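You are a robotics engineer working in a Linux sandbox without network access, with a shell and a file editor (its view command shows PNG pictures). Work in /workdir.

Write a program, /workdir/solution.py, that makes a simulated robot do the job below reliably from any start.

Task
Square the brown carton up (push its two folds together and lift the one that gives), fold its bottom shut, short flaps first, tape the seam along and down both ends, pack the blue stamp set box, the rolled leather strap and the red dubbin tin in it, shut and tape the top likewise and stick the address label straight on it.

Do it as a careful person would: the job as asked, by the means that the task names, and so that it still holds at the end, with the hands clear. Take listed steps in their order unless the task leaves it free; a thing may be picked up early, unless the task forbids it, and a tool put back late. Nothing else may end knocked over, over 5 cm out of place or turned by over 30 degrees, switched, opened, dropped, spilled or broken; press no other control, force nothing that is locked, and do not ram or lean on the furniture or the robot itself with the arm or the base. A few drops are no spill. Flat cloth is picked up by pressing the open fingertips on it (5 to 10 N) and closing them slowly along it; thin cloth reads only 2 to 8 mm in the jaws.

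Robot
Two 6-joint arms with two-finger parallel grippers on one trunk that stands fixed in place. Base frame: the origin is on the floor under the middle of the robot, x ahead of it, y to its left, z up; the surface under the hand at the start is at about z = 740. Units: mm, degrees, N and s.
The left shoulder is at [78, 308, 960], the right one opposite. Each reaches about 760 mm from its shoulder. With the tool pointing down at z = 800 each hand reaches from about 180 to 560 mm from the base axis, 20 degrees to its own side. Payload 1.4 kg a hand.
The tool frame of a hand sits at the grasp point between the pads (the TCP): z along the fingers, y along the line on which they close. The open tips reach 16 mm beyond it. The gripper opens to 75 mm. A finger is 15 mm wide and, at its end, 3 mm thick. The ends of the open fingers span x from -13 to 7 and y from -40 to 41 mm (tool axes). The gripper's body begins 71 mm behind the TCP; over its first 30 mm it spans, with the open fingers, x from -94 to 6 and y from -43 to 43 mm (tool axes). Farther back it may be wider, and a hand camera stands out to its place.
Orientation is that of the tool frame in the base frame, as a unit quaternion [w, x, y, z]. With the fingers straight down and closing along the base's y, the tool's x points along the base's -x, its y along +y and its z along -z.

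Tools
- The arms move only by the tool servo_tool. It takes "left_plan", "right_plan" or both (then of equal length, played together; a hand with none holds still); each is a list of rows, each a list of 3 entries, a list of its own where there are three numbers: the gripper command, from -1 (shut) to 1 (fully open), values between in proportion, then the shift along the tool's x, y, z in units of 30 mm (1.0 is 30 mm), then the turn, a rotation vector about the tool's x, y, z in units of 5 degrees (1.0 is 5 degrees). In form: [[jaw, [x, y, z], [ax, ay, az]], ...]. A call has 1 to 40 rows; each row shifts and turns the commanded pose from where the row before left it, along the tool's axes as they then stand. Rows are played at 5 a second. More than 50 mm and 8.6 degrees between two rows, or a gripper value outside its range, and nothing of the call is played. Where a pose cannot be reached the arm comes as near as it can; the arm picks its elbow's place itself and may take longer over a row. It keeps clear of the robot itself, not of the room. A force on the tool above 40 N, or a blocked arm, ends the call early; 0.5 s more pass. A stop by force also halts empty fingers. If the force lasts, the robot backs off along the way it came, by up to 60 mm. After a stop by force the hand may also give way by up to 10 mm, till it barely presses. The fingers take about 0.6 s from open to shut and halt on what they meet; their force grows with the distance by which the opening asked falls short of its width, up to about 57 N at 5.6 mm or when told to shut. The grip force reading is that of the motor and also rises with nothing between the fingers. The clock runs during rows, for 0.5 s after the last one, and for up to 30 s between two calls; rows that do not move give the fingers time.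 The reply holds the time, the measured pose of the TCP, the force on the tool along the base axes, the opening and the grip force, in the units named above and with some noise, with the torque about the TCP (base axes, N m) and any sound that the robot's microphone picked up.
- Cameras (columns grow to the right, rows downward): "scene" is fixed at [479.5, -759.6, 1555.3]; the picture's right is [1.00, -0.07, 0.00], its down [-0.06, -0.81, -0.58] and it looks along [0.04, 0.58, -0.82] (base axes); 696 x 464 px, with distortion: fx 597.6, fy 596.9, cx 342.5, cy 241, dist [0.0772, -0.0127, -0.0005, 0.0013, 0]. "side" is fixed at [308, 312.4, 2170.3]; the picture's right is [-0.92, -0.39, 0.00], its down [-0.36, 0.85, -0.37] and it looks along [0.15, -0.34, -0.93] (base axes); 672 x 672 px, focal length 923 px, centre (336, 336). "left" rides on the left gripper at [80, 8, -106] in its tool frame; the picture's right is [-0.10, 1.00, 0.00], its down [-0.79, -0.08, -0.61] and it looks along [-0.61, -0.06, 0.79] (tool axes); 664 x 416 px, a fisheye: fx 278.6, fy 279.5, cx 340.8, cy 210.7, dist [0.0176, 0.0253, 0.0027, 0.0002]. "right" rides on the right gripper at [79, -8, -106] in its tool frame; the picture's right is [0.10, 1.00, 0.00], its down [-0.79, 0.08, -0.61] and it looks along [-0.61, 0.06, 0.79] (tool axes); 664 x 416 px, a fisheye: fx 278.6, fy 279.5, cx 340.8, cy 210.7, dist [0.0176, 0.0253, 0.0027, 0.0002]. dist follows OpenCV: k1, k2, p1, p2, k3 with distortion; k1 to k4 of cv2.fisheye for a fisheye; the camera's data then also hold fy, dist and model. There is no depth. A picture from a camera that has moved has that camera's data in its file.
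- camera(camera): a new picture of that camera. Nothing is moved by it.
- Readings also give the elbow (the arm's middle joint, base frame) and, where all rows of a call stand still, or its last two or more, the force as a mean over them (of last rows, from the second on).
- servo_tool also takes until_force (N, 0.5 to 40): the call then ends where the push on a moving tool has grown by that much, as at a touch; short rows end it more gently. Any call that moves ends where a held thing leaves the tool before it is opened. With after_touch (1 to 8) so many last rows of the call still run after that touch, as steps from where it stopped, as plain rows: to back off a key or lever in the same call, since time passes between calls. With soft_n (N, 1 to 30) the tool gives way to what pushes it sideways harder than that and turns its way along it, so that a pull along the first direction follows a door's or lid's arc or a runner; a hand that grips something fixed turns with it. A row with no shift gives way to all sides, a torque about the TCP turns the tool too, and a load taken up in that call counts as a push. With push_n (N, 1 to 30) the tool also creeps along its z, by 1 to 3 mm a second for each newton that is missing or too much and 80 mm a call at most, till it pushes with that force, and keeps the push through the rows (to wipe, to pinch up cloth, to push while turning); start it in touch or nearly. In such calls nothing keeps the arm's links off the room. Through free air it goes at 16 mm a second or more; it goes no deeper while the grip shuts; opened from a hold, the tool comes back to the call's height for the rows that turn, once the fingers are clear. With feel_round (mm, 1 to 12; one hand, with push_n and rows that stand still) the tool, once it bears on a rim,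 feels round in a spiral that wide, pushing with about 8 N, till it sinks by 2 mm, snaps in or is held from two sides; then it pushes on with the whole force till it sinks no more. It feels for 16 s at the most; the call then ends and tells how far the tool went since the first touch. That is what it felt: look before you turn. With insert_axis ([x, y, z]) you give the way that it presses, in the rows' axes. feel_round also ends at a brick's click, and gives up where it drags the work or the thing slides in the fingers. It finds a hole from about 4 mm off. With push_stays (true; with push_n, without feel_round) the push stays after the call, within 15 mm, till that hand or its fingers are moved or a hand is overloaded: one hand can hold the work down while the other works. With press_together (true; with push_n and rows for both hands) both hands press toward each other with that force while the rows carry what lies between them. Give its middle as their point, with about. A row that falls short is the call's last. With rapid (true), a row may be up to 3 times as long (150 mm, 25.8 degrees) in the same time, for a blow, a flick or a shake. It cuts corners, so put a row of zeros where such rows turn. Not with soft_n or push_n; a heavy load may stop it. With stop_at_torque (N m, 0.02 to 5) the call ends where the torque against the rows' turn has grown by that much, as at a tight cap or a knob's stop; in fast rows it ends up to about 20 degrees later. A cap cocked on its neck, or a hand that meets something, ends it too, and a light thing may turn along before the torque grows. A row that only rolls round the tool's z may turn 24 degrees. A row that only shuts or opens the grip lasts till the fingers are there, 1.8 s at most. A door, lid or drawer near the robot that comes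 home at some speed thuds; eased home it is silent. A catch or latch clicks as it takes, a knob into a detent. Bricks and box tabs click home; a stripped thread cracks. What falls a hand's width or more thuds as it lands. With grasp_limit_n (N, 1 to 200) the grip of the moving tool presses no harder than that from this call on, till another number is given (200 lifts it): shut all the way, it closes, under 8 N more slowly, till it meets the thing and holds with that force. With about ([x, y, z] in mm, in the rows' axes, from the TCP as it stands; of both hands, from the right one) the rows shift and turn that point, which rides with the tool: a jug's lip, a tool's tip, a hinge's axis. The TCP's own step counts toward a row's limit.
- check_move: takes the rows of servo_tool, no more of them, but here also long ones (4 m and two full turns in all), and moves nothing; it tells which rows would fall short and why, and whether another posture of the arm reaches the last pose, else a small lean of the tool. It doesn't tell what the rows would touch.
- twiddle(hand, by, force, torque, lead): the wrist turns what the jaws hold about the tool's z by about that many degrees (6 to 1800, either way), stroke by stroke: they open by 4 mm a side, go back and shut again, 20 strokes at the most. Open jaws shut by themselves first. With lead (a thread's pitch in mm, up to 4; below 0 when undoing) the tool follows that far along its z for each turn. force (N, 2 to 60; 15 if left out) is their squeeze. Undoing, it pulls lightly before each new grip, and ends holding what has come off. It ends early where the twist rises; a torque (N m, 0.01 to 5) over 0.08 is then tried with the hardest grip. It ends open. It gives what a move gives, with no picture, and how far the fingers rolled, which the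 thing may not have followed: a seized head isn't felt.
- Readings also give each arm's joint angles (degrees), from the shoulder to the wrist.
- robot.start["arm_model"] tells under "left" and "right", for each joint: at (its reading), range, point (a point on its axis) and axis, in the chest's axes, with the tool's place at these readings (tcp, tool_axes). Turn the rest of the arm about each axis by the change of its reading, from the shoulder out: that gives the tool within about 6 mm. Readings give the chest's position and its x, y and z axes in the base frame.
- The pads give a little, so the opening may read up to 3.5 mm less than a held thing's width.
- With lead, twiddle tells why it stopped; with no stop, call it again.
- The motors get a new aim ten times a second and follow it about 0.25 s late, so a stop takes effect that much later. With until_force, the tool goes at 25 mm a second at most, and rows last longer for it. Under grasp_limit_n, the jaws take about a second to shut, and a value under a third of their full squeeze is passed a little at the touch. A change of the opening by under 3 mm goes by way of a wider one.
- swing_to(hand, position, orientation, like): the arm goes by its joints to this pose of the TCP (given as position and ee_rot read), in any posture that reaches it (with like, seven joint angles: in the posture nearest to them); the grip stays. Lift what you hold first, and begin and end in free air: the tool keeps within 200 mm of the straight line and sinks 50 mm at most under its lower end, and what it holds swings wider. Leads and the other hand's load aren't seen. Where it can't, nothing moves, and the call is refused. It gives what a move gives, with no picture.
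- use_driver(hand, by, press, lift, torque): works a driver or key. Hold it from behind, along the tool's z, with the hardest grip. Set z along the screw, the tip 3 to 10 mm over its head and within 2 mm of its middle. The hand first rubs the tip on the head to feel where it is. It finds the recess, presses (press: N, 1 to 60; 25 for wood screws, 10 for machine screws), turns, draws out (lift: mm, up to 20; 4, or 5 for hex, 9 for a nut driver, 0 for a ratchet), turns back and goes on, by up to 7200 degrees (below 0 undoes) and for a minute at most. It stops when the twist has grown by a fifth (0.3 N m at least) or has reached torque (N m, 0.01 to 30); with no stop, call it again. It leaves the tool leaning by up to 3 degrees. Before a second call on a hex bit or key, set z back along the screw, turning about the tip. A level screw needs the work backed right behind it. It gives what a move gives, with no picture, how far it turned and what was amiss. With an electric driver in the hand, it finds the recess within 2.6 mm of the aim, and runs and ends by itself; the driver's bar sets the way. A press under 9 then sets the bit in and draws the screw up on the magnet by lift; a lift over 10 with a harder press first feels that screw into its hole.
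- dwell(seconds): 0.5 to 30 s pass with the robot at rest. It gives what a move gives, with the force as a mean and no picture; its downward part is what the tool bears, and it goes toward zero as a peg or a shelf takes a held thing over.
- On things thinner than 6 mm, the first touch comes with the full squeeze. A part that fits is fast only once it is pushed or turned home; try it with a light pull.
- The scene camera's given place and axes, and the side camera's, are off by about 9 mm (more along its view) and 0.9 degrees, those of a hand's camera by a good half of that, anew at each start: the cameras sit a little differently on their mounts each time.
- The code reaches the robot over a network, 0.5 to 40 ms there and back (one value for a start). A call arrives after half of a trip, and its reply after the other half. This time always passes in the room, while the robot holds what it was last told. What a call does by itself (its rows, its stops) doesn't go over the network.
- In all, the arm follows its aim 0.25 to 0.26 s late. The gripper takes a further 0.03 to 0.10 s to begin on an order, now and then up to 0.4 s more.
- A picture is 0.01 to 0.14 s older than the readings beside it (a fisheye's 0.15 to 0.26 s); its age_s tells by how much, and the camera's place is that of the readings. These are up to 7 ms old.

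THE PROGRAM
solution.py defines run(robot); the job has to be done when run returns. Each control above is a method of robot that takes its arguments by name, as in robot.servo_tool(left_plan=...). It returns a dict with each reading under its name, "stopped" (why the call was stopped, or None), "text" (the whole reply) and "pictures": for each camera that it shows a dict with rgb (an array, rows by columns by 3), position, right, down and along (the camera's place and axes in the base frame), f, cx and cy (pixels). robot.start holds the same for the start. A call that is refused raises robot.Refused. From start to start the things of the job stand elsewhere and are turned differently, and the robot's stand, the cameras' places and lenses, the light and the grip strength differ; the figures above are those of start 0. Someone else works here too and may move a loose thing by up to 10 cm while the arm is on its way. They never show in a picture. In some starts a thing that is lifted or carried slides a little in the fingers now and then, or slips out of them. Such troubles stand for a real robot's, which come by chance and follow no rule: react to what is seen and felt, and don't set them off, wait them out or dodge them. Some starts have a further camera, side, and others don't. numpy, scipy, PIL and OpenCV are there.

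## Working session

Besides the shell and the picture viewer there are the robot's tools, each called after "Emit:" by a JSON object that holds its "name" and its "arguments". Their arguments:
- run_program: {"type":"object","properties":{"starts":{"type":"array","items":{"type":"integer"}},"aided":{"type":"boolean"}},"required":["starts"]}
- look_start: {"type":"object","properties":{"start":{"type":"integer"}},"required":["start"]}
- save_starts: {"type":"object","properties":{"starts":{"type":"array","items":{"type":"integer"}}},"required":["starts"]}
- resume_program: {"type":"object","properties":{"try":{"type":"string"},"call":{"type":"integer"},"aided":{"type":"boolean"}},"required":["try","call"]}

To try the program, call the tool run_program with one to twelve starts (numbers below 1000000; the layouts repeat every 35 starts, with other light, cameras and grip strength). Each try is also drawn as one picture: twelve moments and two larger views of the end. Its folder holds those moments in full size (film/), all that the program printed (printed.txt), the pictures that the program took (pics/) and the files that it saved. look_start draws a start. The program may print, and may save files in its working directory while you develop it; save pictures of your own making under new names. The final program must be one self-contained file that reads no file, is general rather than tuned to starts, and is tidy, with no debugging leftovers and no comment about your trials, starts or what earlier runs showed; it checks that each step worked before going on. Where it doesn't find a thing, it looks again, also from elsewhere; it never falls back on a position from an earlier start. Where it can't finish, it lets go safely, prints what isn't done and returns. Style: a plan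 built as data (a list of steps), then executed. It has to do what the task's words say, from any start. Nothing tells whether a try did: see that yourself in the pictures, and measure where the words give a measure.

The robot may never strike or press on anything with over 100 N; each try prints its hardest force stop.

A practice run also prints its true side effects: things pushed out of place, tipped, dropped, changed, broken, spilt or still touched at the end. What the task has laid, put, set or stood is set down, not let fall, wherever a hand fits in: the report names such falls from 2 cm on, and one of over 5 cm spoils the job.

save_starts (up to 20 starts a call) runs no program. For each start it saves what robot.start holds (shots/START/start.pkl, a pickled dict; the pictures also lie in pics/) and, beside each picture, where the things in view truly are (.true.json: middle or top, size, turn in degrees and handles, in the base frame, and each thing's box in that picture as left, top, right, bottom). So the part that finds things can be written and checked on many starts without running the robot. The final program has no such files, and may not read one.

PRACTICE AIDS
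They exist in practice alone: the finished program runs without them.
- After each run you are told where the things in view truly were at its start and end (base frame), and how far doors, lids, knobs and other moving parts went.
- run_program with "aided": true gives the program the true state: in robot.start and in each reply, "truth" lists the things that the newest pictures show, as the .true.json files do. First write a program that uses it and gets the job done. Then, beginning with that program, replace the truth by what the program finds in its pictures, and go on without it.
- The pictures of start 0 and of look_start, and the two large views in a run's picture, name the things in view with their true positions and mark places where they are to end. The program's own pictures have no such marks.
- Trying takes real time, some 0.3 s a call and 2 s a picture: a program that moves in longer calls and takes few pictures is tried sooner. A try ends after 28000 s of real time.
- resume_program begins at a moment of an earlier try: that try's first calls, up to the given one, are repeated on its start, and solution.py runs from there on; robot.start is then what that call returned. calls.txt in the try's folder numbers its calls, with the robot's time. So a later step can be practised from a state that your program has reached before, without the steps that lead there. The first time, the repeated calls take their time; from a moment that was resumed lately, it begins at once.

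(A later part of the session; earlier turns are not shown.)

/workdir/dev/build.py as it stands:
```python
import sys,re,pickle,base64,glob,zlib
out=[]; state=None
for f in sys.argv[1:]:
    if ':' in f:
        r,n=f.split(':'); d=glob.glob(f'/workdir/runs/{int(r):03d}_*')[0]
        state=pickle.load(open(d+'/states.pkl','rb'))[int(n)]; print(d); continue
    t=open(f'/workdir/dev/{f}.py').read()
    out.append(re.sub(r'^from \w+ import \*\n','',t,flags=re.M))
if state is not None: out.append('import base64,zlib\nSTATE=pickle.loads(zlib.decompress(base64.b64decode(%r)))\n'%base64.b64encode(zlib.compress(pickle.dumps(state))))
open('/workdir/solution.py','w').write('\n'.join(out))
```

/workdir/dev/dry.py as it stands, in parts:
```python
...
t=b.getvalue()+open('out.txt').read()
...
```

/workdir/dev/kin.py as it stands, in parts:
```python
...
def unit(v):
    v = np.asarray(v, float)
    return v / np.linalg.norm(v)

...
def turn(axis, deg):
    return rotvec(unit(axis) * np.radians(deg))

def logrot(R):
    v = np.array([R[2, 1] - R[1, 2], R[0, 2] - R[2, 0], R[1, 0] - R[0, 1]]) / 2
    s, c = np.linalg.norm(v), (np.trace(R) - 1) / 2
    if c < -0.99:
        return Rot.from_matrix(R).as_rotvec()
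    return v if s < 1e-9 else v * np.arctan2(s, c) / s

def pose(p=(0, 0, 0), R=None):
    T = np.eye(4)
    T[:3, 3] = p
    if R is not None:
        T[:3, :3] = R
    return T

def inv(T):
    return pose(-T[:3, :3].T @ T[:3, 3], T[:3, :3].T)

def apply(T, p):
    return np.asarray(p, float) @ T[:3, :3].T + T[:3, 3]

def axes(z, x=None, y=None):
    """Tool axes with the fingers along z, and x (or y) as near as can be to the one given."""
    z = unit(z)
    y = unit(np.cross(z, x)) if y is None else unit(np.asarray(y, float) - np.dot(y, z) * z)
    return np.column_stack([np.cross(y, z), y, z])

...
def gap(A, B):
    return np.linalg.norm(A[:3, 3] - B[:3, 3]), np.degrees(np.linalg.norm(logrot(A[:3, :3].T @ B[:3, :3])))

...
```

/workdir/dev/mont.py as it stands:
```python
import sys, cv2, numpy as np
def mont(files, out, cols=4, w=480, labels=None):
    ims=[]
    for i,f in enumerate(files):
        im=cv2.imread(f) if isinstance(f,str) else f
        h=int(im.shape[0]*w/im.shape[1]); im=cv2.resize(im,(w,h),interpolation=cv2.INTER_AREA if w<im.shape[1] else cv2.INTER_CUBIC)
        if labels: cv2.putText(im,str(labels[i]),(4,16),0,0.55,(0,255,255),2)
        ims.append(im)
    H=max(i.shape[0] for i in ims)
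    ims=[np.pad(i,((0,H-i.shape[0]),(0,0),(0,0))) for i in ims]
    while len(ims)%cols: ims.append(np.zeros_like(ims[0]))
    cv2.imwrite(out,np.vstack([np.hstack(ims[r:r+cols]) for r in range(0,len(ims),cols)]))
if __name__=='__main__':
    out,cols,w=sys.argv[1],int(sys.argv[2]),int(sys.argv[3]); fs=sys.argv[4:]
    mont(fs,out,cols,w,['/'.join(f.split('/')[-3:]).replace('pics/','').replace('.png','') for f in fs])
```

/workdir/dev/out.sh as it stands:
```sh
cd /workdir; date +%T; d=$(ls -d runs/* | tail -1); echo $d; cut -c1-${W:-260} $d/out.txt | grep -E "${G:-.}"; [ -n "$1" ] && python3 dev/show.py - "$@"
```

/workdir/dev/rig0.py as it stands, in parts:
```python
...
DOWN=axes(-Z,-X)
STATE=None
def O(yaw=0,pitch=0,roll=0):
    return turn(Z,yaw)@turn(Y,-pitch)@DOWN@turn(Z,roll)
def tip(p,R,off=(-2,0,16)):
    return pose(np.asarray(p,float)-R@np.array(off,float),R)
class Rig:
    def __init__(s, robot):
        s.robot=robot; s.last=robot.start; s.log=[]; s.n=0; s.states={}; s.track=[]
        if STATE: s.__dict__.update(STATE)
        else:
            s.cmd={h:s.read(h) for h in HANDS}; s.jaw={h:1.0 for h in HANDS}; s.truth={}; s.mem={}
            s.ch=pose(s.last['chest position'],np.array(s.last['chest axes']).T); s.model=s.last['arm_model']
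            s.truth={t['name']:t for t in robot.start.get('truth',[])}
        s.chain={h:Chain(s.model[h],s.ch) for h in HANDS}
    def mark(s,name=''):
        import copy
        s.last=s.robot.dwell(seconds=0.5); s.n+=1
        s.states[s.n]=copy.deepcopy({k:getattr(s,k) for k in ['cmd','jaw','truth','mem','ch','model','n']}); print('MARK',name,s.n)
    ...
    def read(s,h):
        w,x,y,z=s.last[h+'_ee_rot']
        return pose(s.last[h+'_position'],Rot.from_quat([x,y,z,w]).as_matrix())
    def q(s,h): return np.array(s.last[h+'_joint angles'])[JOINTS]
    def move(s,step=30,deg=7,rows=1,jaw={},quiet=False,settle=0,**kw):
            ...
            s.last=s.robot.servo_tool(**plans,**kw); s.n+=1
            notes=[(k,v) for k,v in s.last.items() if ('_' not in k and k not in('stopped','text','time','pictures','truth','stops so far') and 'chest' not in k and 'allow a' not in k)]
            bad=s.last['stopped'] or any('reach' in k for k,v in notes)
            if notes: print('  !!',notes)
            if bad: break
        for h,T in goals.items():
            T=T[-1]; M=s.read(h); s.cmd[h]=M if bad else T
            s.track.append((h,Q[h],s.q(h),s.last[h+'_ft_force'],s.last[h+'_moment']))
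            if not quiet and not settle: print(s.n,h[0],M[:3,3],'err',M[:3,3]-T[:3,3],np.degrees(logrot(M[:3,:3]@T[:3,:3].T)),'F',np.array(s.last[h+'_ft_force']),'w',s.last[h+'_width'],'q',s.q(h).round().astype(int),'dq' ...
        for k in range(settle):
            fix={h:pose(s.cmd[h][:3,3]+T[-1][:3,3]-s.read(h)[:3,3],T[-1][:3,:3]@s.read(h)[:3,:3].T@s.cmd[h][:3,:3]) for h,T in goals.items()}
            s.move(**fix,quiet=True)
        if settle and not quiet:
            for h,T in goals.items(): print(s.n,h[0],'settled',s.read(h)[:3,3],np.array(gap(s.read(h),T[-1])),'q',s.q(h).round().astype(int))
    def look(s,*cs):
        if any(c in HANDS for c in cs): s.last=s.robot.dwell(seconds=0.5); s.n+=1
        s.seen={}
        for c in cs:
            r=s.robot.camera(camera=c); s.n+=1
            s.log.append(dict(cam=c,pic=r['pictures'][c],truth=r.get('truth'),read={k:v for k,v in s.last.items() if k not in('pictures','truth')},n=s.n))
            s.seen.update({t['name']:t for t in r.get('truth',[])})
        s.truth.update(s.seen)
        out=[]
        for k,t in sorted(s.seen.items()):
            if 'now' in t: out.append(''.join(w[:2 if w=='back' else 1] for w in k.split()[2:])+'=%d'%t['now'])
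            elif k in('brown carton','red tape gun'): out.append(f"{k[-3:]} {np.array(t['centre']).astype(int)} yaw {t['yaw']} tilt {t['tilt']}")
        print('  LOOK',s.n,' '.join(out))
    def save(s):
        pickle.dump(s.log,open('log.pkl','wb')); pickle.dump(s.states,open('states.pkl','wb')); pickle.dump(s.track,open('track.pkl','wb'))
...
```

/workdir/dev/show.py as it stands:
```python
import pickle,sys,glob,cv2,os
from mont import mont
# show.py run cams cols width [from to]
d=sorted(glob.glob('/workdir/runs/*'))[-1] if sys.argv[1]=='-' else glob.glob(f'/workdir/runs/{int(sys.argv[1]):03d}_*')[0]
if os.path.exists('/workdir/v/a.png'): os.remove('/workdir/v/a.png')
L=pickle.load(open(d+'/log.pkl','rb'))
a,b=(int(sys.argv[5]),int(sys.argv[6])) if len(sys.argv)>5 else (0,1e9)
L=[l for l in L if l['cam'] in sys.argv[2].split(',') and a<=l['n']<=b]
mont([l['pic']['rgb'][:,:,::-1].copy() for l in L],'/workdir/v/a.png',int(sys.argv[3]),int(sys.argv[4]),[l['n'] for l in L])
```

View /workdir/v/a.png

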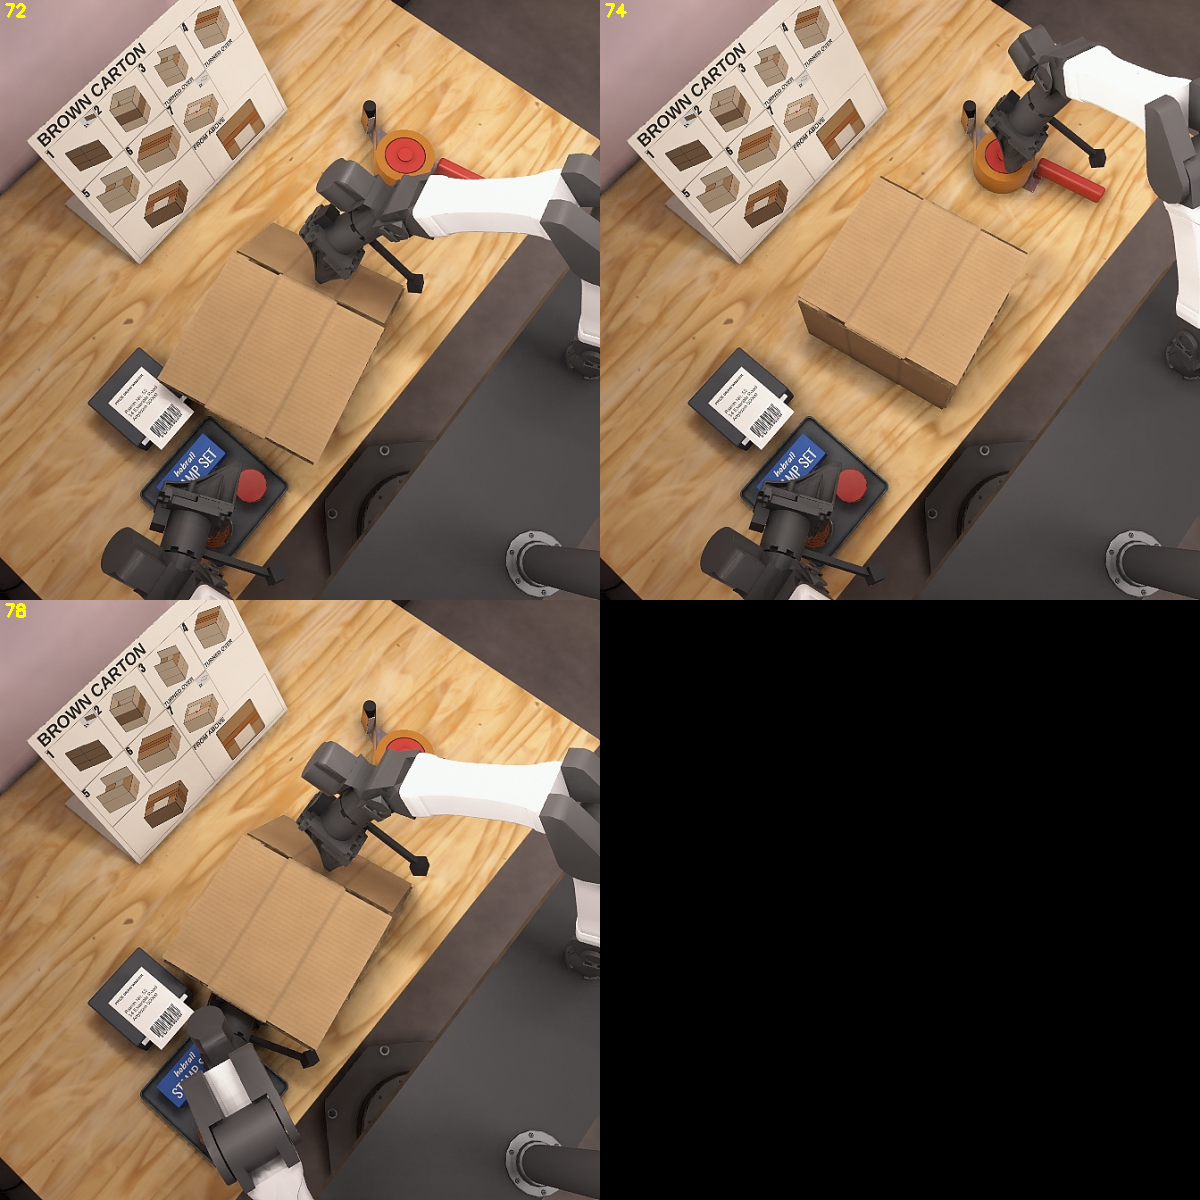

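```bash
cd /workdir
cat > dev/e4.py <<'E'
from rig0 import *
def frame(t): return pose(t['centre'],turn(Z,t['yaw']))
def aim(p,d,dist,hand='right',up=Z):
    # tool pose whose camera looks along d at p from dist
    s=1 if hand=='left' else -1
    u,_,vt=np.linalg.svd(np.column_stack([[-0.1*s,1,0],[-.79,-.08*s,-.61],[-.61,-.06*s,.79]])); M=pose([80,8*s,-106],u@vt)
    return pose(np.array(p)-dist*unit(d),axes(d,y=up))@inv(M)
def exp(g):
    G=frame(g.truth['red tape gun'])
    head=apply(G,[135,-40,0])
    g.move(right=aim(head,[.55,0,-1],185,up=X)); g.look('right')
    g.move(right=pose(head+[70,8,45],O(0,0))); g.look('right')
    N=pose([-45,-15,0],DOWN); up=lambda T,z:pose([0,0,z])@T
    g.move(right=up(G@N,70),settle=1); g.look('right')
    g.move(right=up(G@N,0),settle=2,step=15); g.look('right')
    g.move(jaw={'right':-1},rows=4); g.look('right')
    g.move(right=up(G@N,40),step=10); g.look('right','side')
    G2=pose([400,-500,769],turn(Z,60))@pose([45,15,0])
    g.move(right=up(G2@N,40)); g.look('right','side')
    g.move(right=up(G2@N,4),step=8)
    g.move(jaw={'right':1},rows=4)
    g.move(right=up(G2@N,70)); g.look('side')
    G2=frame(g.truth['red tape gun']); F=pose([-45,-15,0],DOWN@turn(Z,180))
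    g.move(right=[up(G2@N@pose(R=turn(Z,a)),70) for a in (90,179)],settle=1)
    g.move(right=up(G2@F,0),settle=2,step=15); g.look('right')
    g.move(jaw={'right':-1},rows=4); g.look('right')
    g.move(right=up(G2@F,60),step=10); g.look('right','side')
    g.mark('held')
E
python3 dev/build.py kin cam rig0 e4 && python3 dev/dry.py 1
```

```text
Traceback (most recent call last):
RuntimeError: right out of reach [ 501.5 -367.1  869.1] [-7.9 75.6  9.4 87.  90.8 -3.9] 54.47456393290741
```

```bash
cd /workdir; python3 - <<'E'
import re
s=open('dev/e4.py').read()
s=s.replace("aim(head,[.55,0,-1],185,up=X)","pose(head+[-40,0,70],O(-18,25))").replace("pose(head+[70,8,45],O(0,0))","pose(head+[30,-30,55],O(-18,30))")
open('dev/e4.py','w').write(s)
E
python3 dev/build.py kin cam rig0 e4 && python3 dev/dry.py 1
```

```text
1 r [ 574.2 -467.5  839. ] err [ 0. -0. -0.] [-0. -0. -0.] F [-1.2  0.4  0.7] w 74.9 q [-18  53  61  41  90   0] dq [-0.  0. -0.  0. -0. -0.]
  LOOK 3 ton [424 -41 742] yaw -84.0 tilt 0 babf=0 batf=0 baw=178 fbf=0 ftf=0 lbf=0 ltf=0 lw=2 rbf=0 rtf=0 rw=2 gun [ 474 -454  769] yaw 11.0 tilt 0
Traceback (most recent call last):
RuntimeError: right out of reach [ 644.2 -497.5  824. ] [-18.7  85.6   3.   62.6  89.6  -0.6] 7.515796452191186
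```

```bash
cd /workdir; sed -i 's/head+\[30,-30,55\],O(-18,30)/head+[15,-30,50],O(-18,35)/' dev/e4.py; python3 dev/build.py kin cam rig0 e4 && python3 dev/dry.py 1
```

```text
0. 0. 0. 0.]
29 r [ 400. -500.  839.] err [ 0. -0.  0.] [0. 0. 0.] F [-1.2  0.4  0.7] w 74.9 q [-24  33  94  53  90 -84] dq [-0.  0. -0.  0.  0. -0.]
  LOOK 30 ton [424 -41 742] yaw -84.0 tilt 0 babf=0 batf=0 baw=178 fbf=0 ftf=0 lbf=0 ltf=0 lw=2 rbf=0 rtf=0 rw=2 gun [ 474 -454  769] yaw 11.0 tilt 0
Traceback (most recent call last):
RuntimeError: right out of reach [ 432.7 -477.3  839. ] [-30.5  31.4  97.2  51.4  90.  117. ] 24.144433062036626
```

Emit:
{"name": "run_program", "arguments": {"starts": [1], "aided": true}}

```text
start 1: the program ran to its end; ended at 0 s after 0 calls; force stops 0; side effects: none; picture: runs/011_start1/film.png
truly, at the start (base frame, mm): brown carton middle [424.0, -41.0, 742.0], turned -84.0 degrees; blue stamp set box middle [429.0, 225.0, 762.0], turned -90.0 degrees; brown carton inside top [380.0, -46.0, 828.0], turned -84.0 degrees; rolled leather strap middle [341.0, 268.0, 760.0], turned -90.0 degrees; red dubbin tin middle [341.0, 182.0, 764.0], turned -90.0 degrees; address label middle [537.0, 193.0, 815.0], turned -89.0 degrees; brown carton left bottom flap middle [331.0, -15.0, 749.0], turned to 0.0 degrees (shut 90.0, open 0.0); brown carton front bottom flap middle [331.0, -51.0, 742.0], turned to 0.0 degrees (shut 90.0, open 0.0); brown carton back bottom flap middle [348.0, -220.0, 752.0], turned to 0.0 degrees (shut 90.0, open 0.0); brown carton left wall middle [421.0, -7.0, 749.0], turned to 2.0 degrees (shut 90.0, open 0.0); brown carton right bottom flap middle [355.0, -254.0, 745.0], turned to -0.0 degrees (shut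 90.0, open 0.0); brown carton back wall middle [441.0, -211.0, 752.0], turned to 178.0 degrees (shut 90.0, open 0.0); brown carton right wall middle [445.0, -246.0, 745.0], turned to 2.0 degrees (shut 90.0, open 0.0); brown carton left top flap middle [510.0, 2.0, 749.0], turned to 0.0 degrees (shut 90.0, open 0.0); brown carton front top flap middle [518.0, -32.0, 742.0], turned to 0.0 degrees (shut 90.0, open 0.0); brown carton back top flap middle [535.0, -201.0, 752.0], turned to 0.0 degrees (shut 90.0, open 0.0)
truly, at the end (base frame, mm): brown carton middle [424.0, -41.0, 742.0], turned -84.0 degrees; blue stamp set box middle [429.0, 225.0, 762.0], turned -90.0 degrees; brown carton inside top [380.0, -46.0, 828.0], turned -84.0 degrees; rolled leather strap middle [341.0, 268.0, 760.0], turned -90.0 degrees; red dubbin tin middle [341.0, 182.0, 764.0], turned -90.0 degrees; address label middle [537.0, 193.0, 815.0], turned -89.0 degrees; brown carton left bottom flap middle [331.0, -15.0, 749.0], turned to 0.0 degrees (shut 90.0, open 0.0); brown carton front bottom flap middle [331.0, -51.0, 742.0], turned to 0.0 degrees (shut 90.0, open 0.0); brown carton back bottom flap middle [348.0, -220.0, 752.0], turned to 0.0 degrees (shut 90.0, open 0.0); brown carton left wall middle [421.0, -7.0, 749.0], turned to 2.0 degrees (shut 90.0, open 0.0); brown carton right bottom flap middle [355.0, -254.0, 745.0], turned to -0.0 degrees (shut 90.0, open 0.0); brown carton back wall middle [441.0, -211.0, 752.0], turned to 178.0 degrees (shut 90.0, open 0.0); brown carton right wall middle [445.0, -246.0, 745.0], turned to 2.0 degrees (shut 90.0, open 0.0); brown carton left top flap middle [510.0, 2.0, 749.0], turned to 0.0 degrees (shut 90.0, open 0.0); brown carton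 front top flap middle [518.0, -32.0, 742.0], turned to 0.0 degrees (shut 90.0, open 0.0); brown carton back top flap middle [535.0, -201.0, 752.0], turned to 0.0 degrees (shut 90.0, open 0.0)
truly, parts that move: brown carton left bottom flap turns from 90 (shut) to 0 (open) degrees: 0 at the start, 0 to 0 on the way, 0 at the end; brown carton front bottom flap turns from 90 (shut) to 0 (open) degrees: 0 at the start, 0 to 0 on the way, 0 at the end; brown carton back bottom flap turns from 90 (shut) to 0 (open) degrees: 0 at the start, 0 to 0 on the way, 0 at the end; brown carton left wall turns from 90 (shut) to 0 (open) degrees: 2 at the start, 2 to 2 on the way, 2 at the end; brown carton right bottom flap turns from 90 (shut) to 0 (open) degrees: -0 at the start, -0 to -0 on the way, -0 at the end; brown carton back wall turns from 90 (shut) to 0 (open) degrees: 178 at the start, 178 to 178 on the way, 178 at the end; brown carton right wall turns from 90 (shut) to 0 (open) degrees: 2 at the start, 2 to 2 on the way, 2 at the end; brown carton left top flap turns from 90 (shut) to 0 (open) degrees: 0 at the start, 0 to 0 on the way, 0 at the end
```

```bash
cd /workdir; W=170 sh dev/out.sh right 3 500
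```

```text
16:07:56
runs/011_start1
Traceback (most recent call last):
  File "solution.py", line 230, in run
    try: exp(g)
         ~~~^^^
  File "solution.py", line 241, in exp
    G=frame(g.truth['red tape gun'])
            ~~~~~~~^^^^^^^^^^^^^^^^
KeyError: 'red tape gun'Traceback (most recent call last):
  File "/workdir/dev/show.py", line 9, in <module>
    mont([l['pic']['rgb'][:,:,::-1].copy() for l in L],'/workdir/v/a.png',int(sys.argv[3]),int(sys.argv[4]),[l['n'] for l in L])
    ~~~~^^^^^^^^^^^^^^^^^^^^^^^^^^^^^^^^^^^^^^^^^^^^^^^^^^^^^^^^^^^^^^^^^^^^^^^^^^^^^^^^^^^^^^^^^^^^^^^^^^^^^^^^^^^^^^^^^^^^^^^^
  File "/workdir/dev/mont.py", line 9, in mont
    H=max(i.shape[0] for i in ims)
ValueError: max() iterable argument is empty
```

View /workdir/v/a.png

```text
The path /workdir/v/a.png does not exist. Please provide a valid path.
```

```bash
cd /workdir; sed -i "s/    G=frame(g.truth\['red tape gun'\])/    G=pose([474,-454,769],turn(Z,11))/" dev/e4.py; python3 dev/build.py kin cam rig0 e4
```

```text
(no output)
```

Emit:
{"name": "run_program", "arguments": {"starts": [1], "aided": true}}

```text
start 1: the program ran to its end; ended at 46 s after 45 calls; force stops 0; side effects: prize tape gun is still touched; picture: runs/012_start1/film.png
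truly, at the start (base frame, mm): brown carton middle [424.0, -41.0, 742.0], turned -84.0 degrees; blue stamp set box middle [429.0, 225.0, 762.0], turned -90.0 degrees; brown carton inside top [380.0, -46.0, 828.0], turned -84.0 degrees; rolled leather strap middle [341.0, 268.0, 760.0], turned -90.0 degrees; red dubbin tin middle [341.0, 182.0, 764.0], turned -90.0 degrees; address label middle [537.0, 193.0, 815.0], turned -89.0 degrees; brown carton left bottom flap middle [331.0, -15.0, 749.0], turned to 0.0 degrees (shut 90.0, open 0.0); brown carton front bottom flap middle [331.0, -51.0, 742.0], turned to 0.0 degrees (shut 90.0, open 0.0); brown carton back bottom flap middle [348.0, -220.0, 752.0], turned to 0.0 degrees (shut 90.0, open 0.0); brown carton left wall middle [421.0, -7.0, 749.0], turned to 2.0 degrees (shut 90.0, open 0.0); brown carton right bottom flap middle [355.0, -254.0, 745.0], turned to -0.0 degrees (shut 90.0, open 0.0); brown carton back wall middle [441.0, -211.0, 752.0], turned to 178.0 degrees (shut 90.0, open 0.0); brown carton right wall middle [445.0, -246.0, 745.0], turned to 2.0 degrees (shut 90.0, open 0.0); brown carton left top flap middle [510.0, 2.0, 749.0], turned to 0.0 degrees (shut 90.0, open 0.0); brown carton front top flap middle [518.0, -32.0, 742.0], turned to 0.0 degrees (shut 90.0, open 0.0); brown carton back top flap middle [535.0, -201.0, 752.0], turned to 0.0 degrees (shut 90.0, open 0.0)
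truly, at the end (base frame, mm): brown carton middle [424.0, -41.0, 742.0], turned -84.0 degrees; blue stamp set box middle [429.0, 225.0, 762.0], turned -90.0 degrees; brown carton inside top [380.0, -46.0, 828.0], turned -84.0 degrees; rolled leather strap middle [341.0, 268.0, 760.0], turned -90.0 degrees; red dubbin tin middle [341.0, 182.0, 764.0], turned -90.0 degrees; address label middle [537.0, 193.0, 815.0], turned -89.0 degrees; red tape gun middle [414.0, -443.0, 821.0], turned 62.0 degrees; brown carton right bottom flap middle [355.0, -254.0, 745.0], turned to -0.0 degrees (shut 90.0, open 0.0); brown carton back bottom flap middle [348.0, -220.0, 752.0], turned to 0.0 degrees (shut 90.0, open 0.0); brown carton back wall middle [441.0, -211.0, 752.0], turned to 178.0 degrees (shut 90.0, open 0.0); brown carton back top flap middle [535.0, -201.0, 752.0], turned to 0.0 degrees (shut 90.0, open 0.0); prize tray middle [383.0, 225.0, 746.0], turned -90.0 degrees
truly, parts that move: brown carton left bottom flap turns from 90 (shut) to 0 (open) degrees: 0 at the start, 0 to 0 on the way, 0 at the end; brown carton front bottom flap turns from 90 (shut) to 0 (open) degrees: 0 at the start, 0 to 0 on the way, 0 at the end; brown carton back bottom flap turns from 90 (shut) to 0 (open) degrees: 0 at the start, 0 to 0 on the way, 0 at the end; brown carton left wall turns from 90 (shut) to 0 (open) degrees: 2 at the start, 2 to 2 on the way, 2 at the end; brown carton right bottom flap turns from 90 (shut) to 0 (open) degrees: -0 at the start, -0 to -0 on the way, -0 at the end; brown carton back wall turns from 90 (shut) to 0 (open) degrees: 178 at the start, 178 to 178 on the way, 178 at the end; brown carton right wall turns from 90 (shut) to 0 (open) degrees: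 2 at the start, 2 to 2 on the way, 2 at the end; brown carton left top flap turns from 90 (shut) to 0 (open) degrees: 0 at the start, 0 to 0 on the way, 0 at the end
```

```bash
cd /workdir; W=170 sh dev/out.sh right 3 500
```

```text
16:09:29
runs/012_start1
1 r [ 572.2 -464.8  838.9] err [-2.   2.7 -0.1] [ 0.   0.3 -0.5] F [-3.   0.3 -0.6] w 74.9 q [-18  52  62  41  90   1] dq [ 0.3 -0.4  0.7 -0.1  0.5  0.7]
  LOOK 3 ton [424 -41 742] yaw -84.0 tilt 0 babf=0 batf=0 baw=178 ftf=0 rbf=0 rtf=0 rw=2 gun [ 474 -454  769] yaw 11.0 tilt 0
4 r [ 626.3 -496.6  819.4] err [-2.9  0.9  0.4] [-0.1  0.6 -0.5] F [-5.3  1.4  0.1] w 74.9 q [-19  61  52  32  90  -1] dq [ 0.1 -0.4  0.3  0.6  0.5  0.3]
  LOOK 6 ton [424 -41 742] yaw -84.0 tilt 0 babf=0 batf=0 baw=178 rbf=0 rtf=0 rw=2 gun [ 474 -454  769] yaw 11.0 tilt 0
8 r settled [ 431.7 -477.2  839.6] [1.2 0.7] q [-22  45  74  61  90 -34]
  LOOK 10 ton [424 -41 742] yaw -84.0 tilt 0 babf=0 batf=0 baw=178 fbf=0 rbf=0 rtf=0 rw=2 gun [ 474 -454  769] yaw 11.0 tilt 0
13 r settled [ 425.7 -474.   769.3] [7.7 1.8] q [-22  51  80  50  90 -34]
  LOOK 15 ton [424 -41 742] yaw -84.0 tilt 0 babf=0 batf=0 baw=178 fbf=0 rbf=0 rtf=0 rw=2 gun [ 475 -454  769] yaw 11.0 tilt 0
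16 r [ 440.  -478.3  765.5] err [-2.7  2.1  3.8] [0.7 0.9 0.5] F [1.3 0.3 7.3] w 21.9 q [-22  51  80  47  90 -33] dq [-0.  -0.2 -0.4  1.7 -0.4 -0.6]
  LOOK 18 ton [424 -41 742] yaw -84.0 tilt 0 babf=0 batf=0 baw=178 fbf=0 rbf=0 rtf=0 rw=2 gun [ 495 -450  769] yaw 11.0 tilt 1
19 r [ 430.7 -475.5  802.5] err [-2.   1.8 -6.5] [-0.2  0.7 -0.3] F [ 1.  -0.2 -5.9] w 21.9 q [-22  48  78  55  90 -32] dq [ 0.2  0.6  0.6 -0.7  0.4  0.6]
  LOOK 22 ton [424 -41 742] yaw -84.0 tilt 0 babf=0 batf=0 baw=178 fbf=0 rbf=0 rtf=0 rw=2 gun [ 483 -447  802] yaw 11.0 tilt 3
23 r [ 397.9 -497.4  806.9] err [-2.1  2.6 -2.1] [ 0.   1.1 -1.7] F [ 2.5 -1.9 -3.7] w 21.9 q [-24  37  96  48  90 -82] dq [ 0.4  0.7 -0.5  0.8  0.4  2.1]
  LOOK 26 ton [424 -41 742] yaw -84.0 tilt 0 babf=0 batf=0 baw=178 rbf=0 rtf=0 rw=2 gun [ 413 -436  806] yaw 61.0 tilt 3
27 r [ 400.4 -499.7  774.1] err [0.4 0.3 1.1] [ 0.1  0.1 -0.1] F [-0.7  0.1 -0.8] w 21.9 q [-24  41  99  41  90 -84] dq [ 0.1  0.  -0.3  0.4  0.   0.2]
28 r [ 400.8 -499.6  773.9] err [0.8 0.4 0.9] [0.1 0.1 0. ] F [-0.4  0.6  0.4] w 75.2 q [-24  41  99  41  90 -84] dq [ 0.1  0.  -0.2  0.3 -0.1  0.1]
29 r [ 406.1 -500.2  834.9] err [ 6.1 -0.2 -4.1] [-0.3 -0.7  0.1] F [ 0.1  0.4 -0.4] w 75.2 q [-24  34  94  52  90 -84] dq [ 0.3  0.9 -0.3 -1.2 -0.1  0.2]
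  LOOK 30 ton [424 -41 742] yaw -84.0 tilt 0 babf=0 batf=0 baw=178 rbf=0 rtf=0 rw=2 gun [ 419 -440  769] yaw 61.0 tilt 0
32 r settled [ 410.5 -486.4  840.1] [1.1 1. ] q [-34  34  93  53  90  84]
35 r settled [ 411.7 -486.9  768.1] [1.7 0.3] q [-34  42  98  40  90  85]
  LOOK 37 ton [424 -41 742] yaw -84.0 tilt 0 babf=0 batf=0 baw=178 fbf=0 rbf=0 rtf=0 rw=2 gun [ 419 -440  769] yaw 61.0 tilt 0
38 r [ 412.1 -486.6  768.1] err [ 1.7  1.6 -0.4] [ 0.3 -0.2 -0.5] F [-0.4  1.5  0.4] w 22.0 q [-34  42  98  40  90  85] dq [ 0.1  0.1 -0.  -0.2 -0.3  0.7]
  LOOK 40 ton [424 -41 742] yaw -84.0 tilt 0 babf=0 batf=0 baw=178 fbf=0 rbf=0 rtf=0 rw=2 gun [ 416 -439  769] yaw 61.0 tilt 0
41 r [ 411.3 -489.8  822.1] err [ 1.  -3.2 -6.9] [-1.2  0.7  0.2] F [ 1.2  0.  -4.6] w 22.0 q [-34  36  94  50  91  85] dq [ 0.3  1.1 -0.3 -0.8  1.4  0.1]
  LOOK 44 ton [424 -41 742] yaw -84.0 tilt 0 babf=0 batf=0 baw=178 rbf=0 rtf=0 rw=2 gun [ 414 -443  821] yaw 62.0 tilt 2
MARK held 45
```

View /workdir/v/a.png

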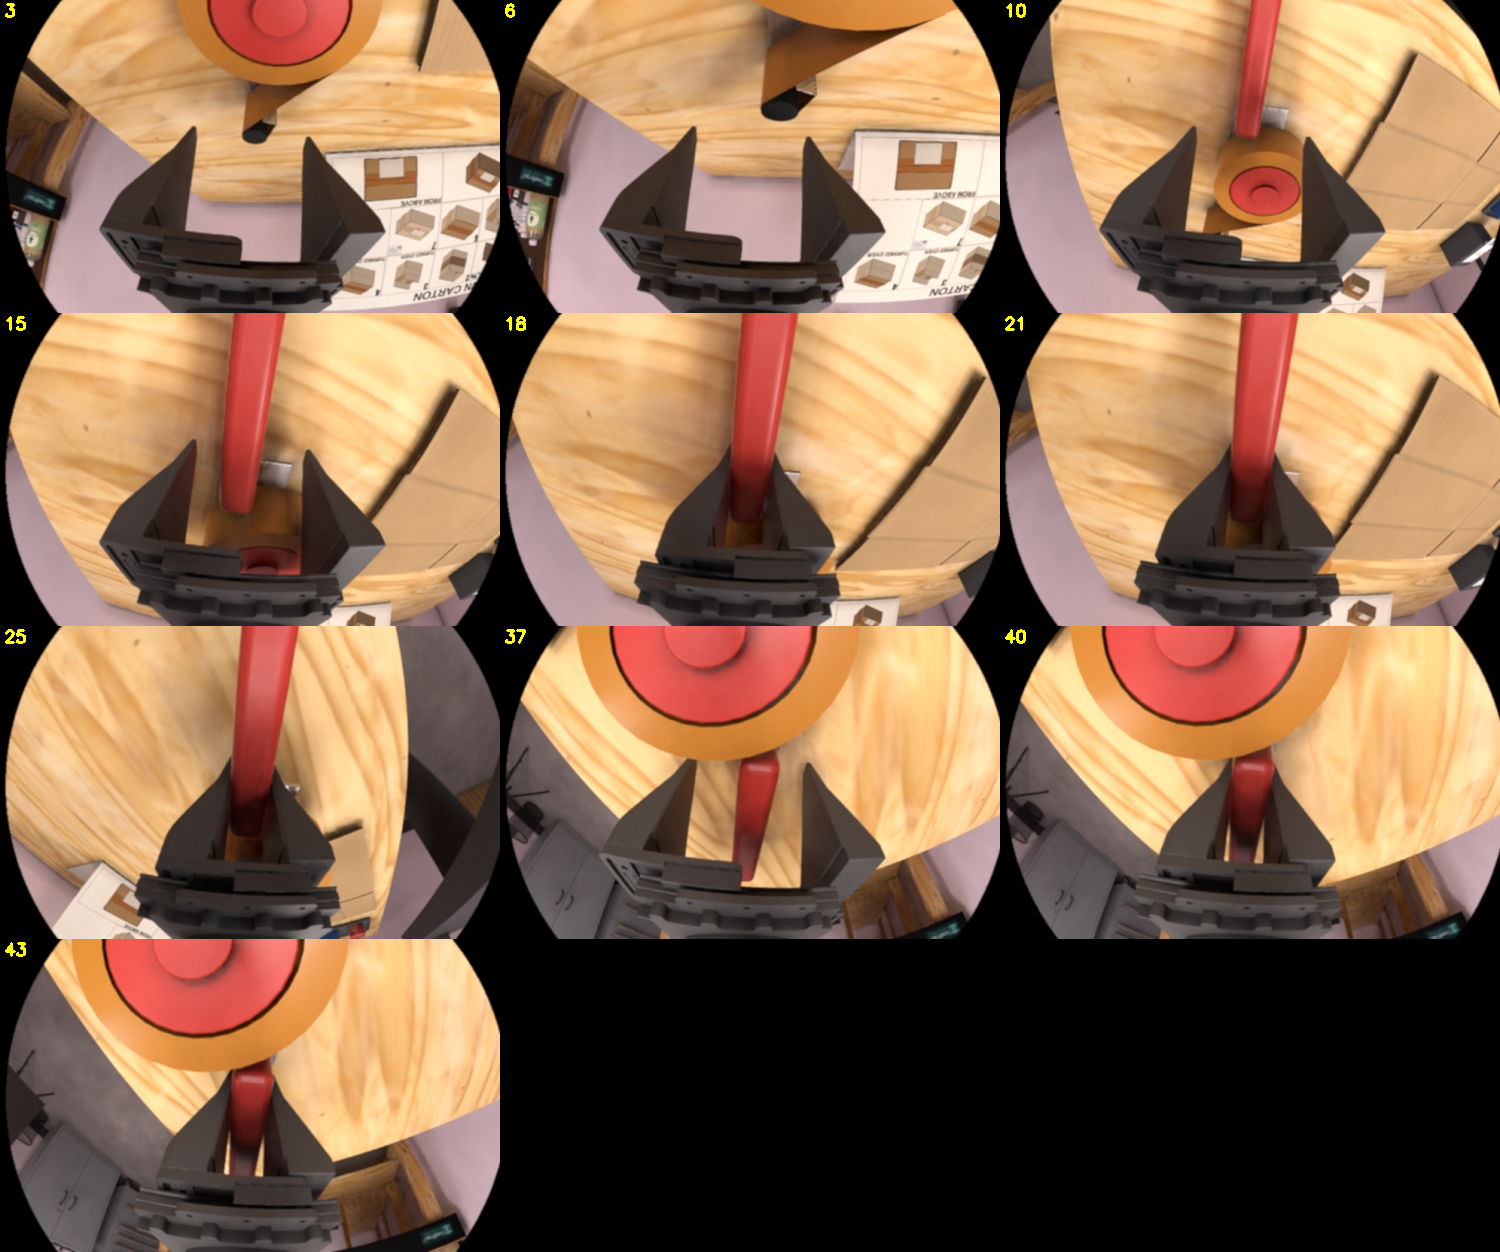

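```bash
cd /workdir; python3 - <<'E'
s=open('dev/rig0.py').read()
s=s.replace("class Rig:",'''def frame(t): return pose(t['centre'],turn(Z,t['yaw']))
def up(T,z): return pose([0,0,z])@T
ROLLER=np.array([142,-51,0.])
def lean(s,z,l):
    c,n=np.cos(np.radians(l)),np.sin(np.radians(l))
    return pose([s,0,z],np.column_stack([[-n,0,-c],[-c,0,n],[0,1,0]]))@pose(-ROLLER)
class Rig:''')
s=s.replace("""print(s.n,h[0],M[:3,3],'err',M[:3,3]-T[:3,3],np.degrees(logrot(M[:3,:3]@T[:3,:3].T)),'F',np.array(s.last[h+'_ft_force']),'w',s.last[h+'_width'],'q',s.q(h).round().astype(int),'dq',s.q(h)-Q[h])""",
"""print(s.n,h[0],I(M[:3,3]),'e',I(M[:3,3]-T[:3,3]),I(np.degrees(logrot(M[:3,:3]@T[:3,:3].T))),'F',I(s.last[h+'_ft_force']),'w',round(s.last[h+'_width']),*(['q',I(s.q(h))] if SHOWQ else []))""")
s=s.replace("print(s.n,h[0],'settled',s.read(h)[:3,3],np.array(gap(s.read(h),T[-1])),'q',s.q(h).round().astype(int))","print(s.n,h[0],'settled',I(s.read(h)[:3,3]),I(gap(s.read(h),T[-1])))")
s=s.replace("STATE=None","STATE=None\nSHOWQ=False\ndef I(v): return ','.join(str(int(round(x))) for x in v)")
s=s.replace("""        for k,t in sorted(s.seen.items()):
""","""        for k,t in sorted(s.seen.items()):
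            key=round(t['now']) if 'now' in t else (t.get('centre'),t.get('yaw'),t.get('tilt'))
            if s.told.get(k)==key: continue
            s.told[k]=key
""").replace("s.track=[]","s.track=[]; s.told={}")
s=s.replace("""f"{k[-3:]} {np.array(t['centre']).astype(int)} yaw {t['yaw']} tilt {t['tilt']}\"""","""f"{k[-3:]} {I(t['centre'])} y{t['yaw']:.0f} t{t['tilt']}\"""")
open('dev/rig0.py','w').write(s)
E
cat > dev/e5.py <<'E'
from rig0 import *
def exp(g):
    F=pose([-45,-15,0],DOWN@turn(Z,180))
    G=pose([330,-150,830],turn(Z,100))
    g.move(right=up(g.cmd['right'],30)); g.move(right=G@F,settle=1)
    h=apply(G,ROLLER)
    g.move(left=pose(h+[70,15,30],O(0,0))); g.look('left')
    g.move(left=pose(h+[40,60,10],O(-50,25))); g.look('left')
    g.move(left=pose(h+[40,120,50],O(-50,25)))
    W=pose([450,-290,754],turn(Z,96)); R=lambda s,z,l:W@lean(s,z+12,l)@F
    g.move(right=up(G@F,120))
    g.move(right=R(60,80,30))
    g.move(right=R(0,20,10),settle=2)
    g.move(left=tip([425,-40,770],O(-40,35)),jaw={'left':0.5},settle=1)
    g.move(left=tip([425,-40,740],O(-40,35)),step=5)
    g.look('left','side','scene'); g.mark('ready')
    for z in (5,0,-5,-10):
        g.move(right=R(0,z,10),step=4)
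    g.look('left')
    for s in (15,30,50,70,90):
        g.move(right=R(s,-10,10),step=4)
    g.look('left','side','scene'); g.mark('laid')
E
python3 dev/build.py kin cam rig0 e5 12:45 && python3 dev/dry.py 1
```

```text
/workdir/runs/012_start1
dry ok
```

Emit:
{"name": "resume_program", "arguments": {"try": "012_start1", "call": 45, "aided": true}}

```text
start 1: the program ran to its end; ended at 91 s after 39 calls; force stops 0; side effects: prize carton left is still touched; prize tape gun is still touched; picture: runs/013_start1/film.png
truly, at the start (base frame, mm): brown carton middle [424.0, -41.0, 742.0], turned -84.0 degrees; blue stamp set box middle [429.0, 225.0, 762.0], turned -90.0 degrees; brown carton inside top [380.0, -46.0, 828.0], turned -84.0 degrees; rolled leather strap middle [341.0, 268.0, 760.0], turned -90.0 degrees; red dubbin tin middle [341.0, 182.0, 764.0], turned -90.0 degrees; address label middle [537.0, 193.0, 815.0], turned -89.0 degrees; brown carton left bottom flap middle [331.0, -15.0, 749.0], turned to 0.0 degrees (shut 90.0, open 0.0); brown carton front bottom flap middle [331.0, -51.0, 742.0], turned to 0.0 degrees (shut 90.0, open 0.0); brown carton back bottom flap middle [348.0, -220.0, 752.0], turned to 0.0 degrees (shut 90.0, open 0.0); brown carton left wall middle [421.0, -7.0, 749.0], turned to 2.0 degrees (shut 90.0, open 0.0); brown carton right bottom flap middle [355.0, -254.0, 745.0], turned to -0.0 degrees (shut 90.0, open 0.0); brown carton back wall middle [441.0, -211.0, 752.0], turned to 178.0 degrees (shut 90.0, open 0.0); brown carton right wall middle [445.0, -246.0, 745.0], turned to 2.0 degrees (shut 90.0, open 0.0); brown carton left top flap middle [510.0, 2.0, 749.0], turned to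 0.0 degrees (shut 90.0, open 0.0); brown carton front top flap middle [518.0, -32.0, 742.0], turned to 0.0 degrees (shut 90.0, open 0.0); brown carton back top flap middle [535.0, -201.0, 752.0], turned to 0.0 degrees (shut 90.0, open 0.0)
truly, at the end (base frame, mm): brown carton middle [431.0, -50.0, 742.0], turned -85.0 degrees; blue stamp set box middle [429.0, 225.0, 762.0], turned -90.0 degrees; brown carton inside top [387.0, -54.0, 828.0], turned -85.0 degrees; rolled leather strap middle [341.0, 268.0, 760.0], turned -90.0 degrees; red dubbin tin middle [341.0, 182.0, 764.0], turned -90.0 degrees; address label middle [537.0, 193.0, 815.0], turned -89.0 degrees; brown carton left wall middle [428.0, -15.0, 749.0], turned to 2.0 degrees (shut 90.0, open 0.0); red tape gun middle [438.0, -229.0, 913.0], turned -77.0 degrees; brown carton left bottom flap middle [338.0, -23.0, 748.0], turned to 0.0 degrees (shut 90.0, open 0.0); brown carton front bottom flap middle [338.0, -58.0, 742.0], turned to 0.1 degrees (shut 90.0, open 0.0); brown carton left top flap middle [517.0, -6.0, 749.0], turned to 0.0 degrees (shut 90.0, open 0.0); brown carton front top flap middle [525.0, -41.0, 742.0], turned to 0.0 degrees (shut 90.0, open 0.0); brown carton back wall middle [447.0, -219.0, 751.0], turned to 178.0 degrees (shut 90.0, open 0.0); brown carton back bottom flap middle [354.0, -227.0, 751.0], turned to 0.0 degrees (shut 90.0, open 0.0); brown carton back top flap middle [540.0, -210.0, 752.0], turned to 0.0 degrees (shut 90.0, open 0.0); brown carton right wall middle [450.0, -254.0, 745.0], turned to 2.0 degrees (shut 90.0, open 0.0)
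truly, parts that move: brown carton left bottom flap turns from 90 (shut) to 0 (open) degrees: 0 at the start, 0 to 0 on the way, 0 at the end; brown carton front bottom flap turns from 90 (shut) to 0 (open) degrees: 0 at the start, 0 to 0.1 on the way, 0.1 at the end; brown carton back bottom flap turns from 90 (shut) to 0 (open) degrees: 0 at the start, 0 to 0 on the way, 0 at the end; brown carton left wall turns from 90 (shut) to 0 (open) degrees: 2 at the start, 2 to 2 on the way, 2 at the end; brown carton right bottom flap turns from 90 (shut) to 0 (open) degrees: -0 at the start, -0 to -0 on the way, -0 at the end; brown carton back wall turns from 90 (shut) to 0 (open) degrees: 178 at the start, 178 to 178 on the way, 178 at the end; brown carton right wall turns from 90 (shut) to 0 (open) degrees: 2 at the start, 2 to 2 on the way, 2 at the end; brown carton left top flap turns from 90 (shut) to 0 (open) degrees: 0 at the start, 0 to 0 on the way, 0 at the end
```

```bash
cd /workdir; W=170 sh dev/out.sh left,scene 3 500
```

```text
16:12:30
runs/013_start1
46 r 414,-491,852 e 3,-5,-8 -2,0,0 F 0,0,-6 w 22
48 r settled 354,-194,828 4,1
49 l 431,9,862 e 6,-4,2 -1,-1,-1 F -3,1,0 w 75
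  LOOK 51 ton 424,-41,742 y-84 t0 babf=0 baw=178 fbf=0 ftf=0 lbf=0 ltf=0 lw=2 rbf=0 rw=2 gun 329,-155,827 y100 t3
52 l 390,63,839 e -5,4,-1 1,2,2 F 2,-2,0 w 75
  LOOK 54 
55 l 400,119,881 e 4,0,1 0,-1,1 F 3,-1,0 w 75
56 r 362,-195,946 e 9,-3,-4 -1,-1,-1 F 0,1,-4 w 22
57 r 434,-170,1004 e -3,-2,-22 0,5,-1 F 0,0,-3 w 22
60 r settled 451,-290,980 5,2
62 l settled 418,-33,782 1,1
63 l 423,-39,764 e 6,-6,12 -2,-1,1 F -3,5,13 w 56
  LOOK 67 ton 430,-49,742 y-85 t0 batf=0 gun 447,-314,942 y-77 t91
MARK ready 68
69 r 449,-289,950 e -2,4,-11 1,3,1 F 2,-1,-3 w 22
70 r 450,-289,949 e 0,4,-7 1,2,1 F -1,-1,2 w 22
71 r 452,-289,949 e 2,4,-3 1,1,1 F 0,-1,2 w 22
72 r 453,-289,949 e 3,4,2 1,0,0 F -1,0,3 w 22
  LOOK 74 ton 431,-49,742 y-85 t0 gun 449,-315,913 y-77 t91
75 r 451,-275,949 e 2,3,3 0,-1,0 F 1,0,-2 w 22
76 r 449,-261,949 e 2,2,3 1,-1,0 F -1,-1,-1 w 22
77 r 447,-243,949 e 2,0,3 1,0,0 F 0,0,1 w 22
78 r 444,-223,949 e 1,0,3 1,0,0 F -1,-1,-1 w 22
79 r 442,-202,949 e 1,1,2 1,-1,0 F -1,-1,2 w 22
  LOOK 83 gun 438,-229,913 y-77 t91
MARK laid 84
```

View /workdir/v/a.png

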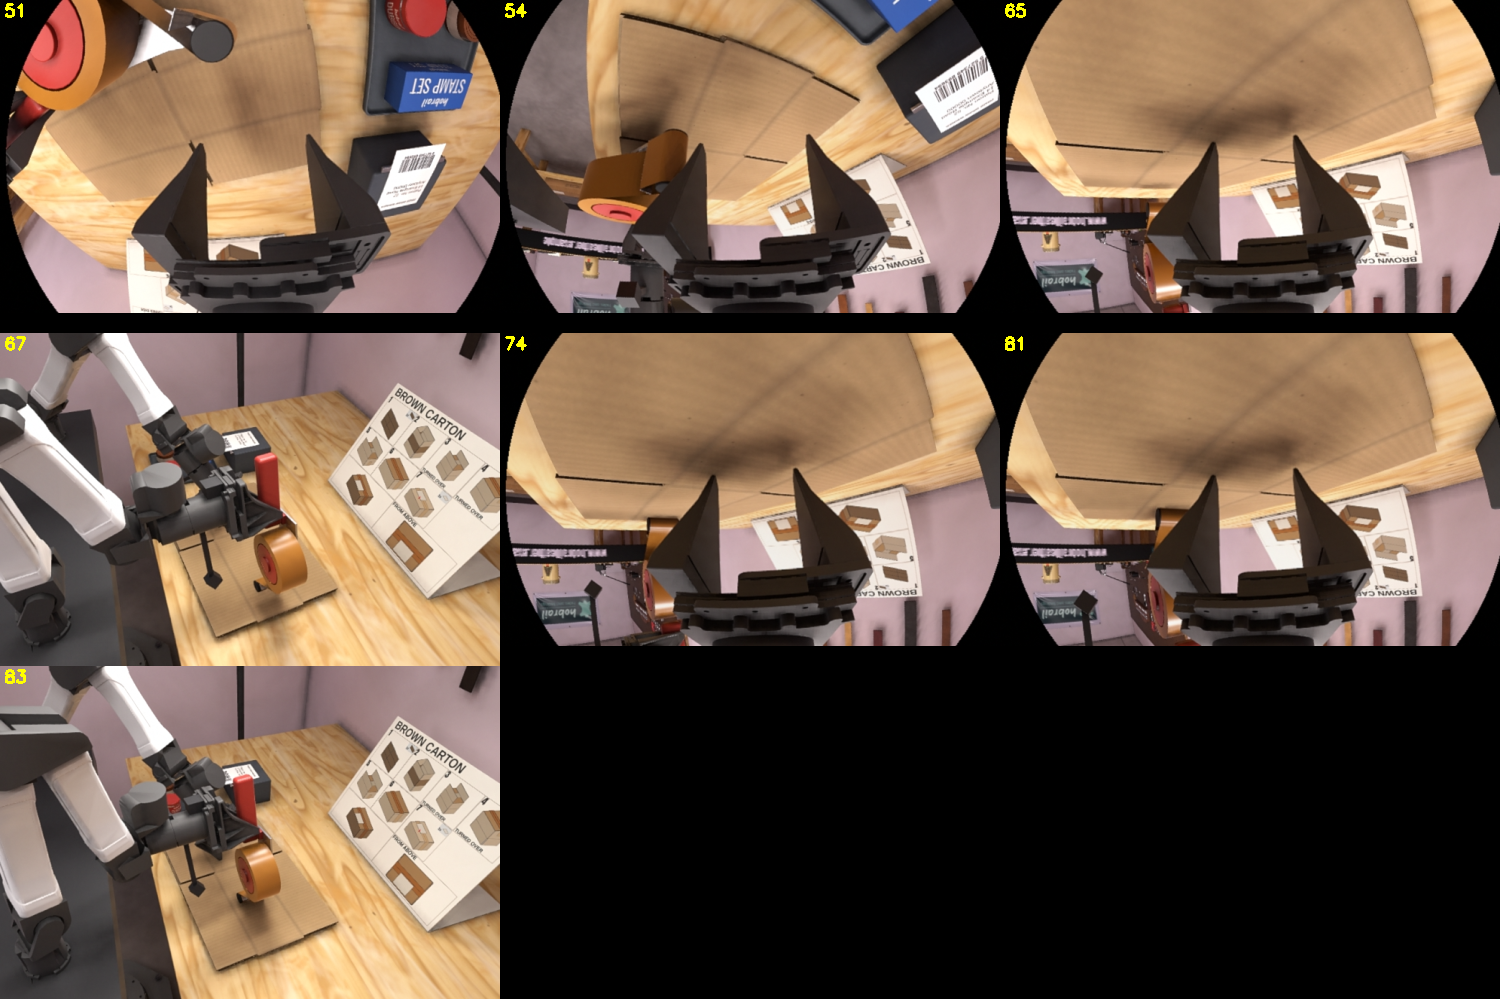

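```bash
cd /workdir; cat > dev/crop.py <<'E'
# crop.py run cols width n:x0,y0,x1,y1 ...
import pickle,sys,glob,cv2,os
from mont import mont
d=sorted(glob.glob('/workdir/runs/*'))[-1] if sys.argv[1]=='-' else glob.glob(f'/workdir/runs/{int(sys.argv[1]):03d}_*')[0]
L={l['n']:l for l in pickle.load(open(d+'/log.pkl','rb'))}
ims=[];ns=[]
for a in sys.argv[4:]:
    n,_,b=a.partition(':'); im=L[int(n)]['pic']['rgb'][:,:,::-1]
    if b: x0,y0,x1,y1=map(int,b.split(',')); im=im[y0:y1,x0:x1]
    ims.append(im.copy()); ns.append(n)
mont(ims,'/workdir/v/a.png',int(sys.argv[2]),int(sys.argv[3]),ns)
E
python3 dev/crop.py - 3 450 51:120,0,340,140 54:90,150,270,300 83:190,190,370,320
```

```text
(no output)
```

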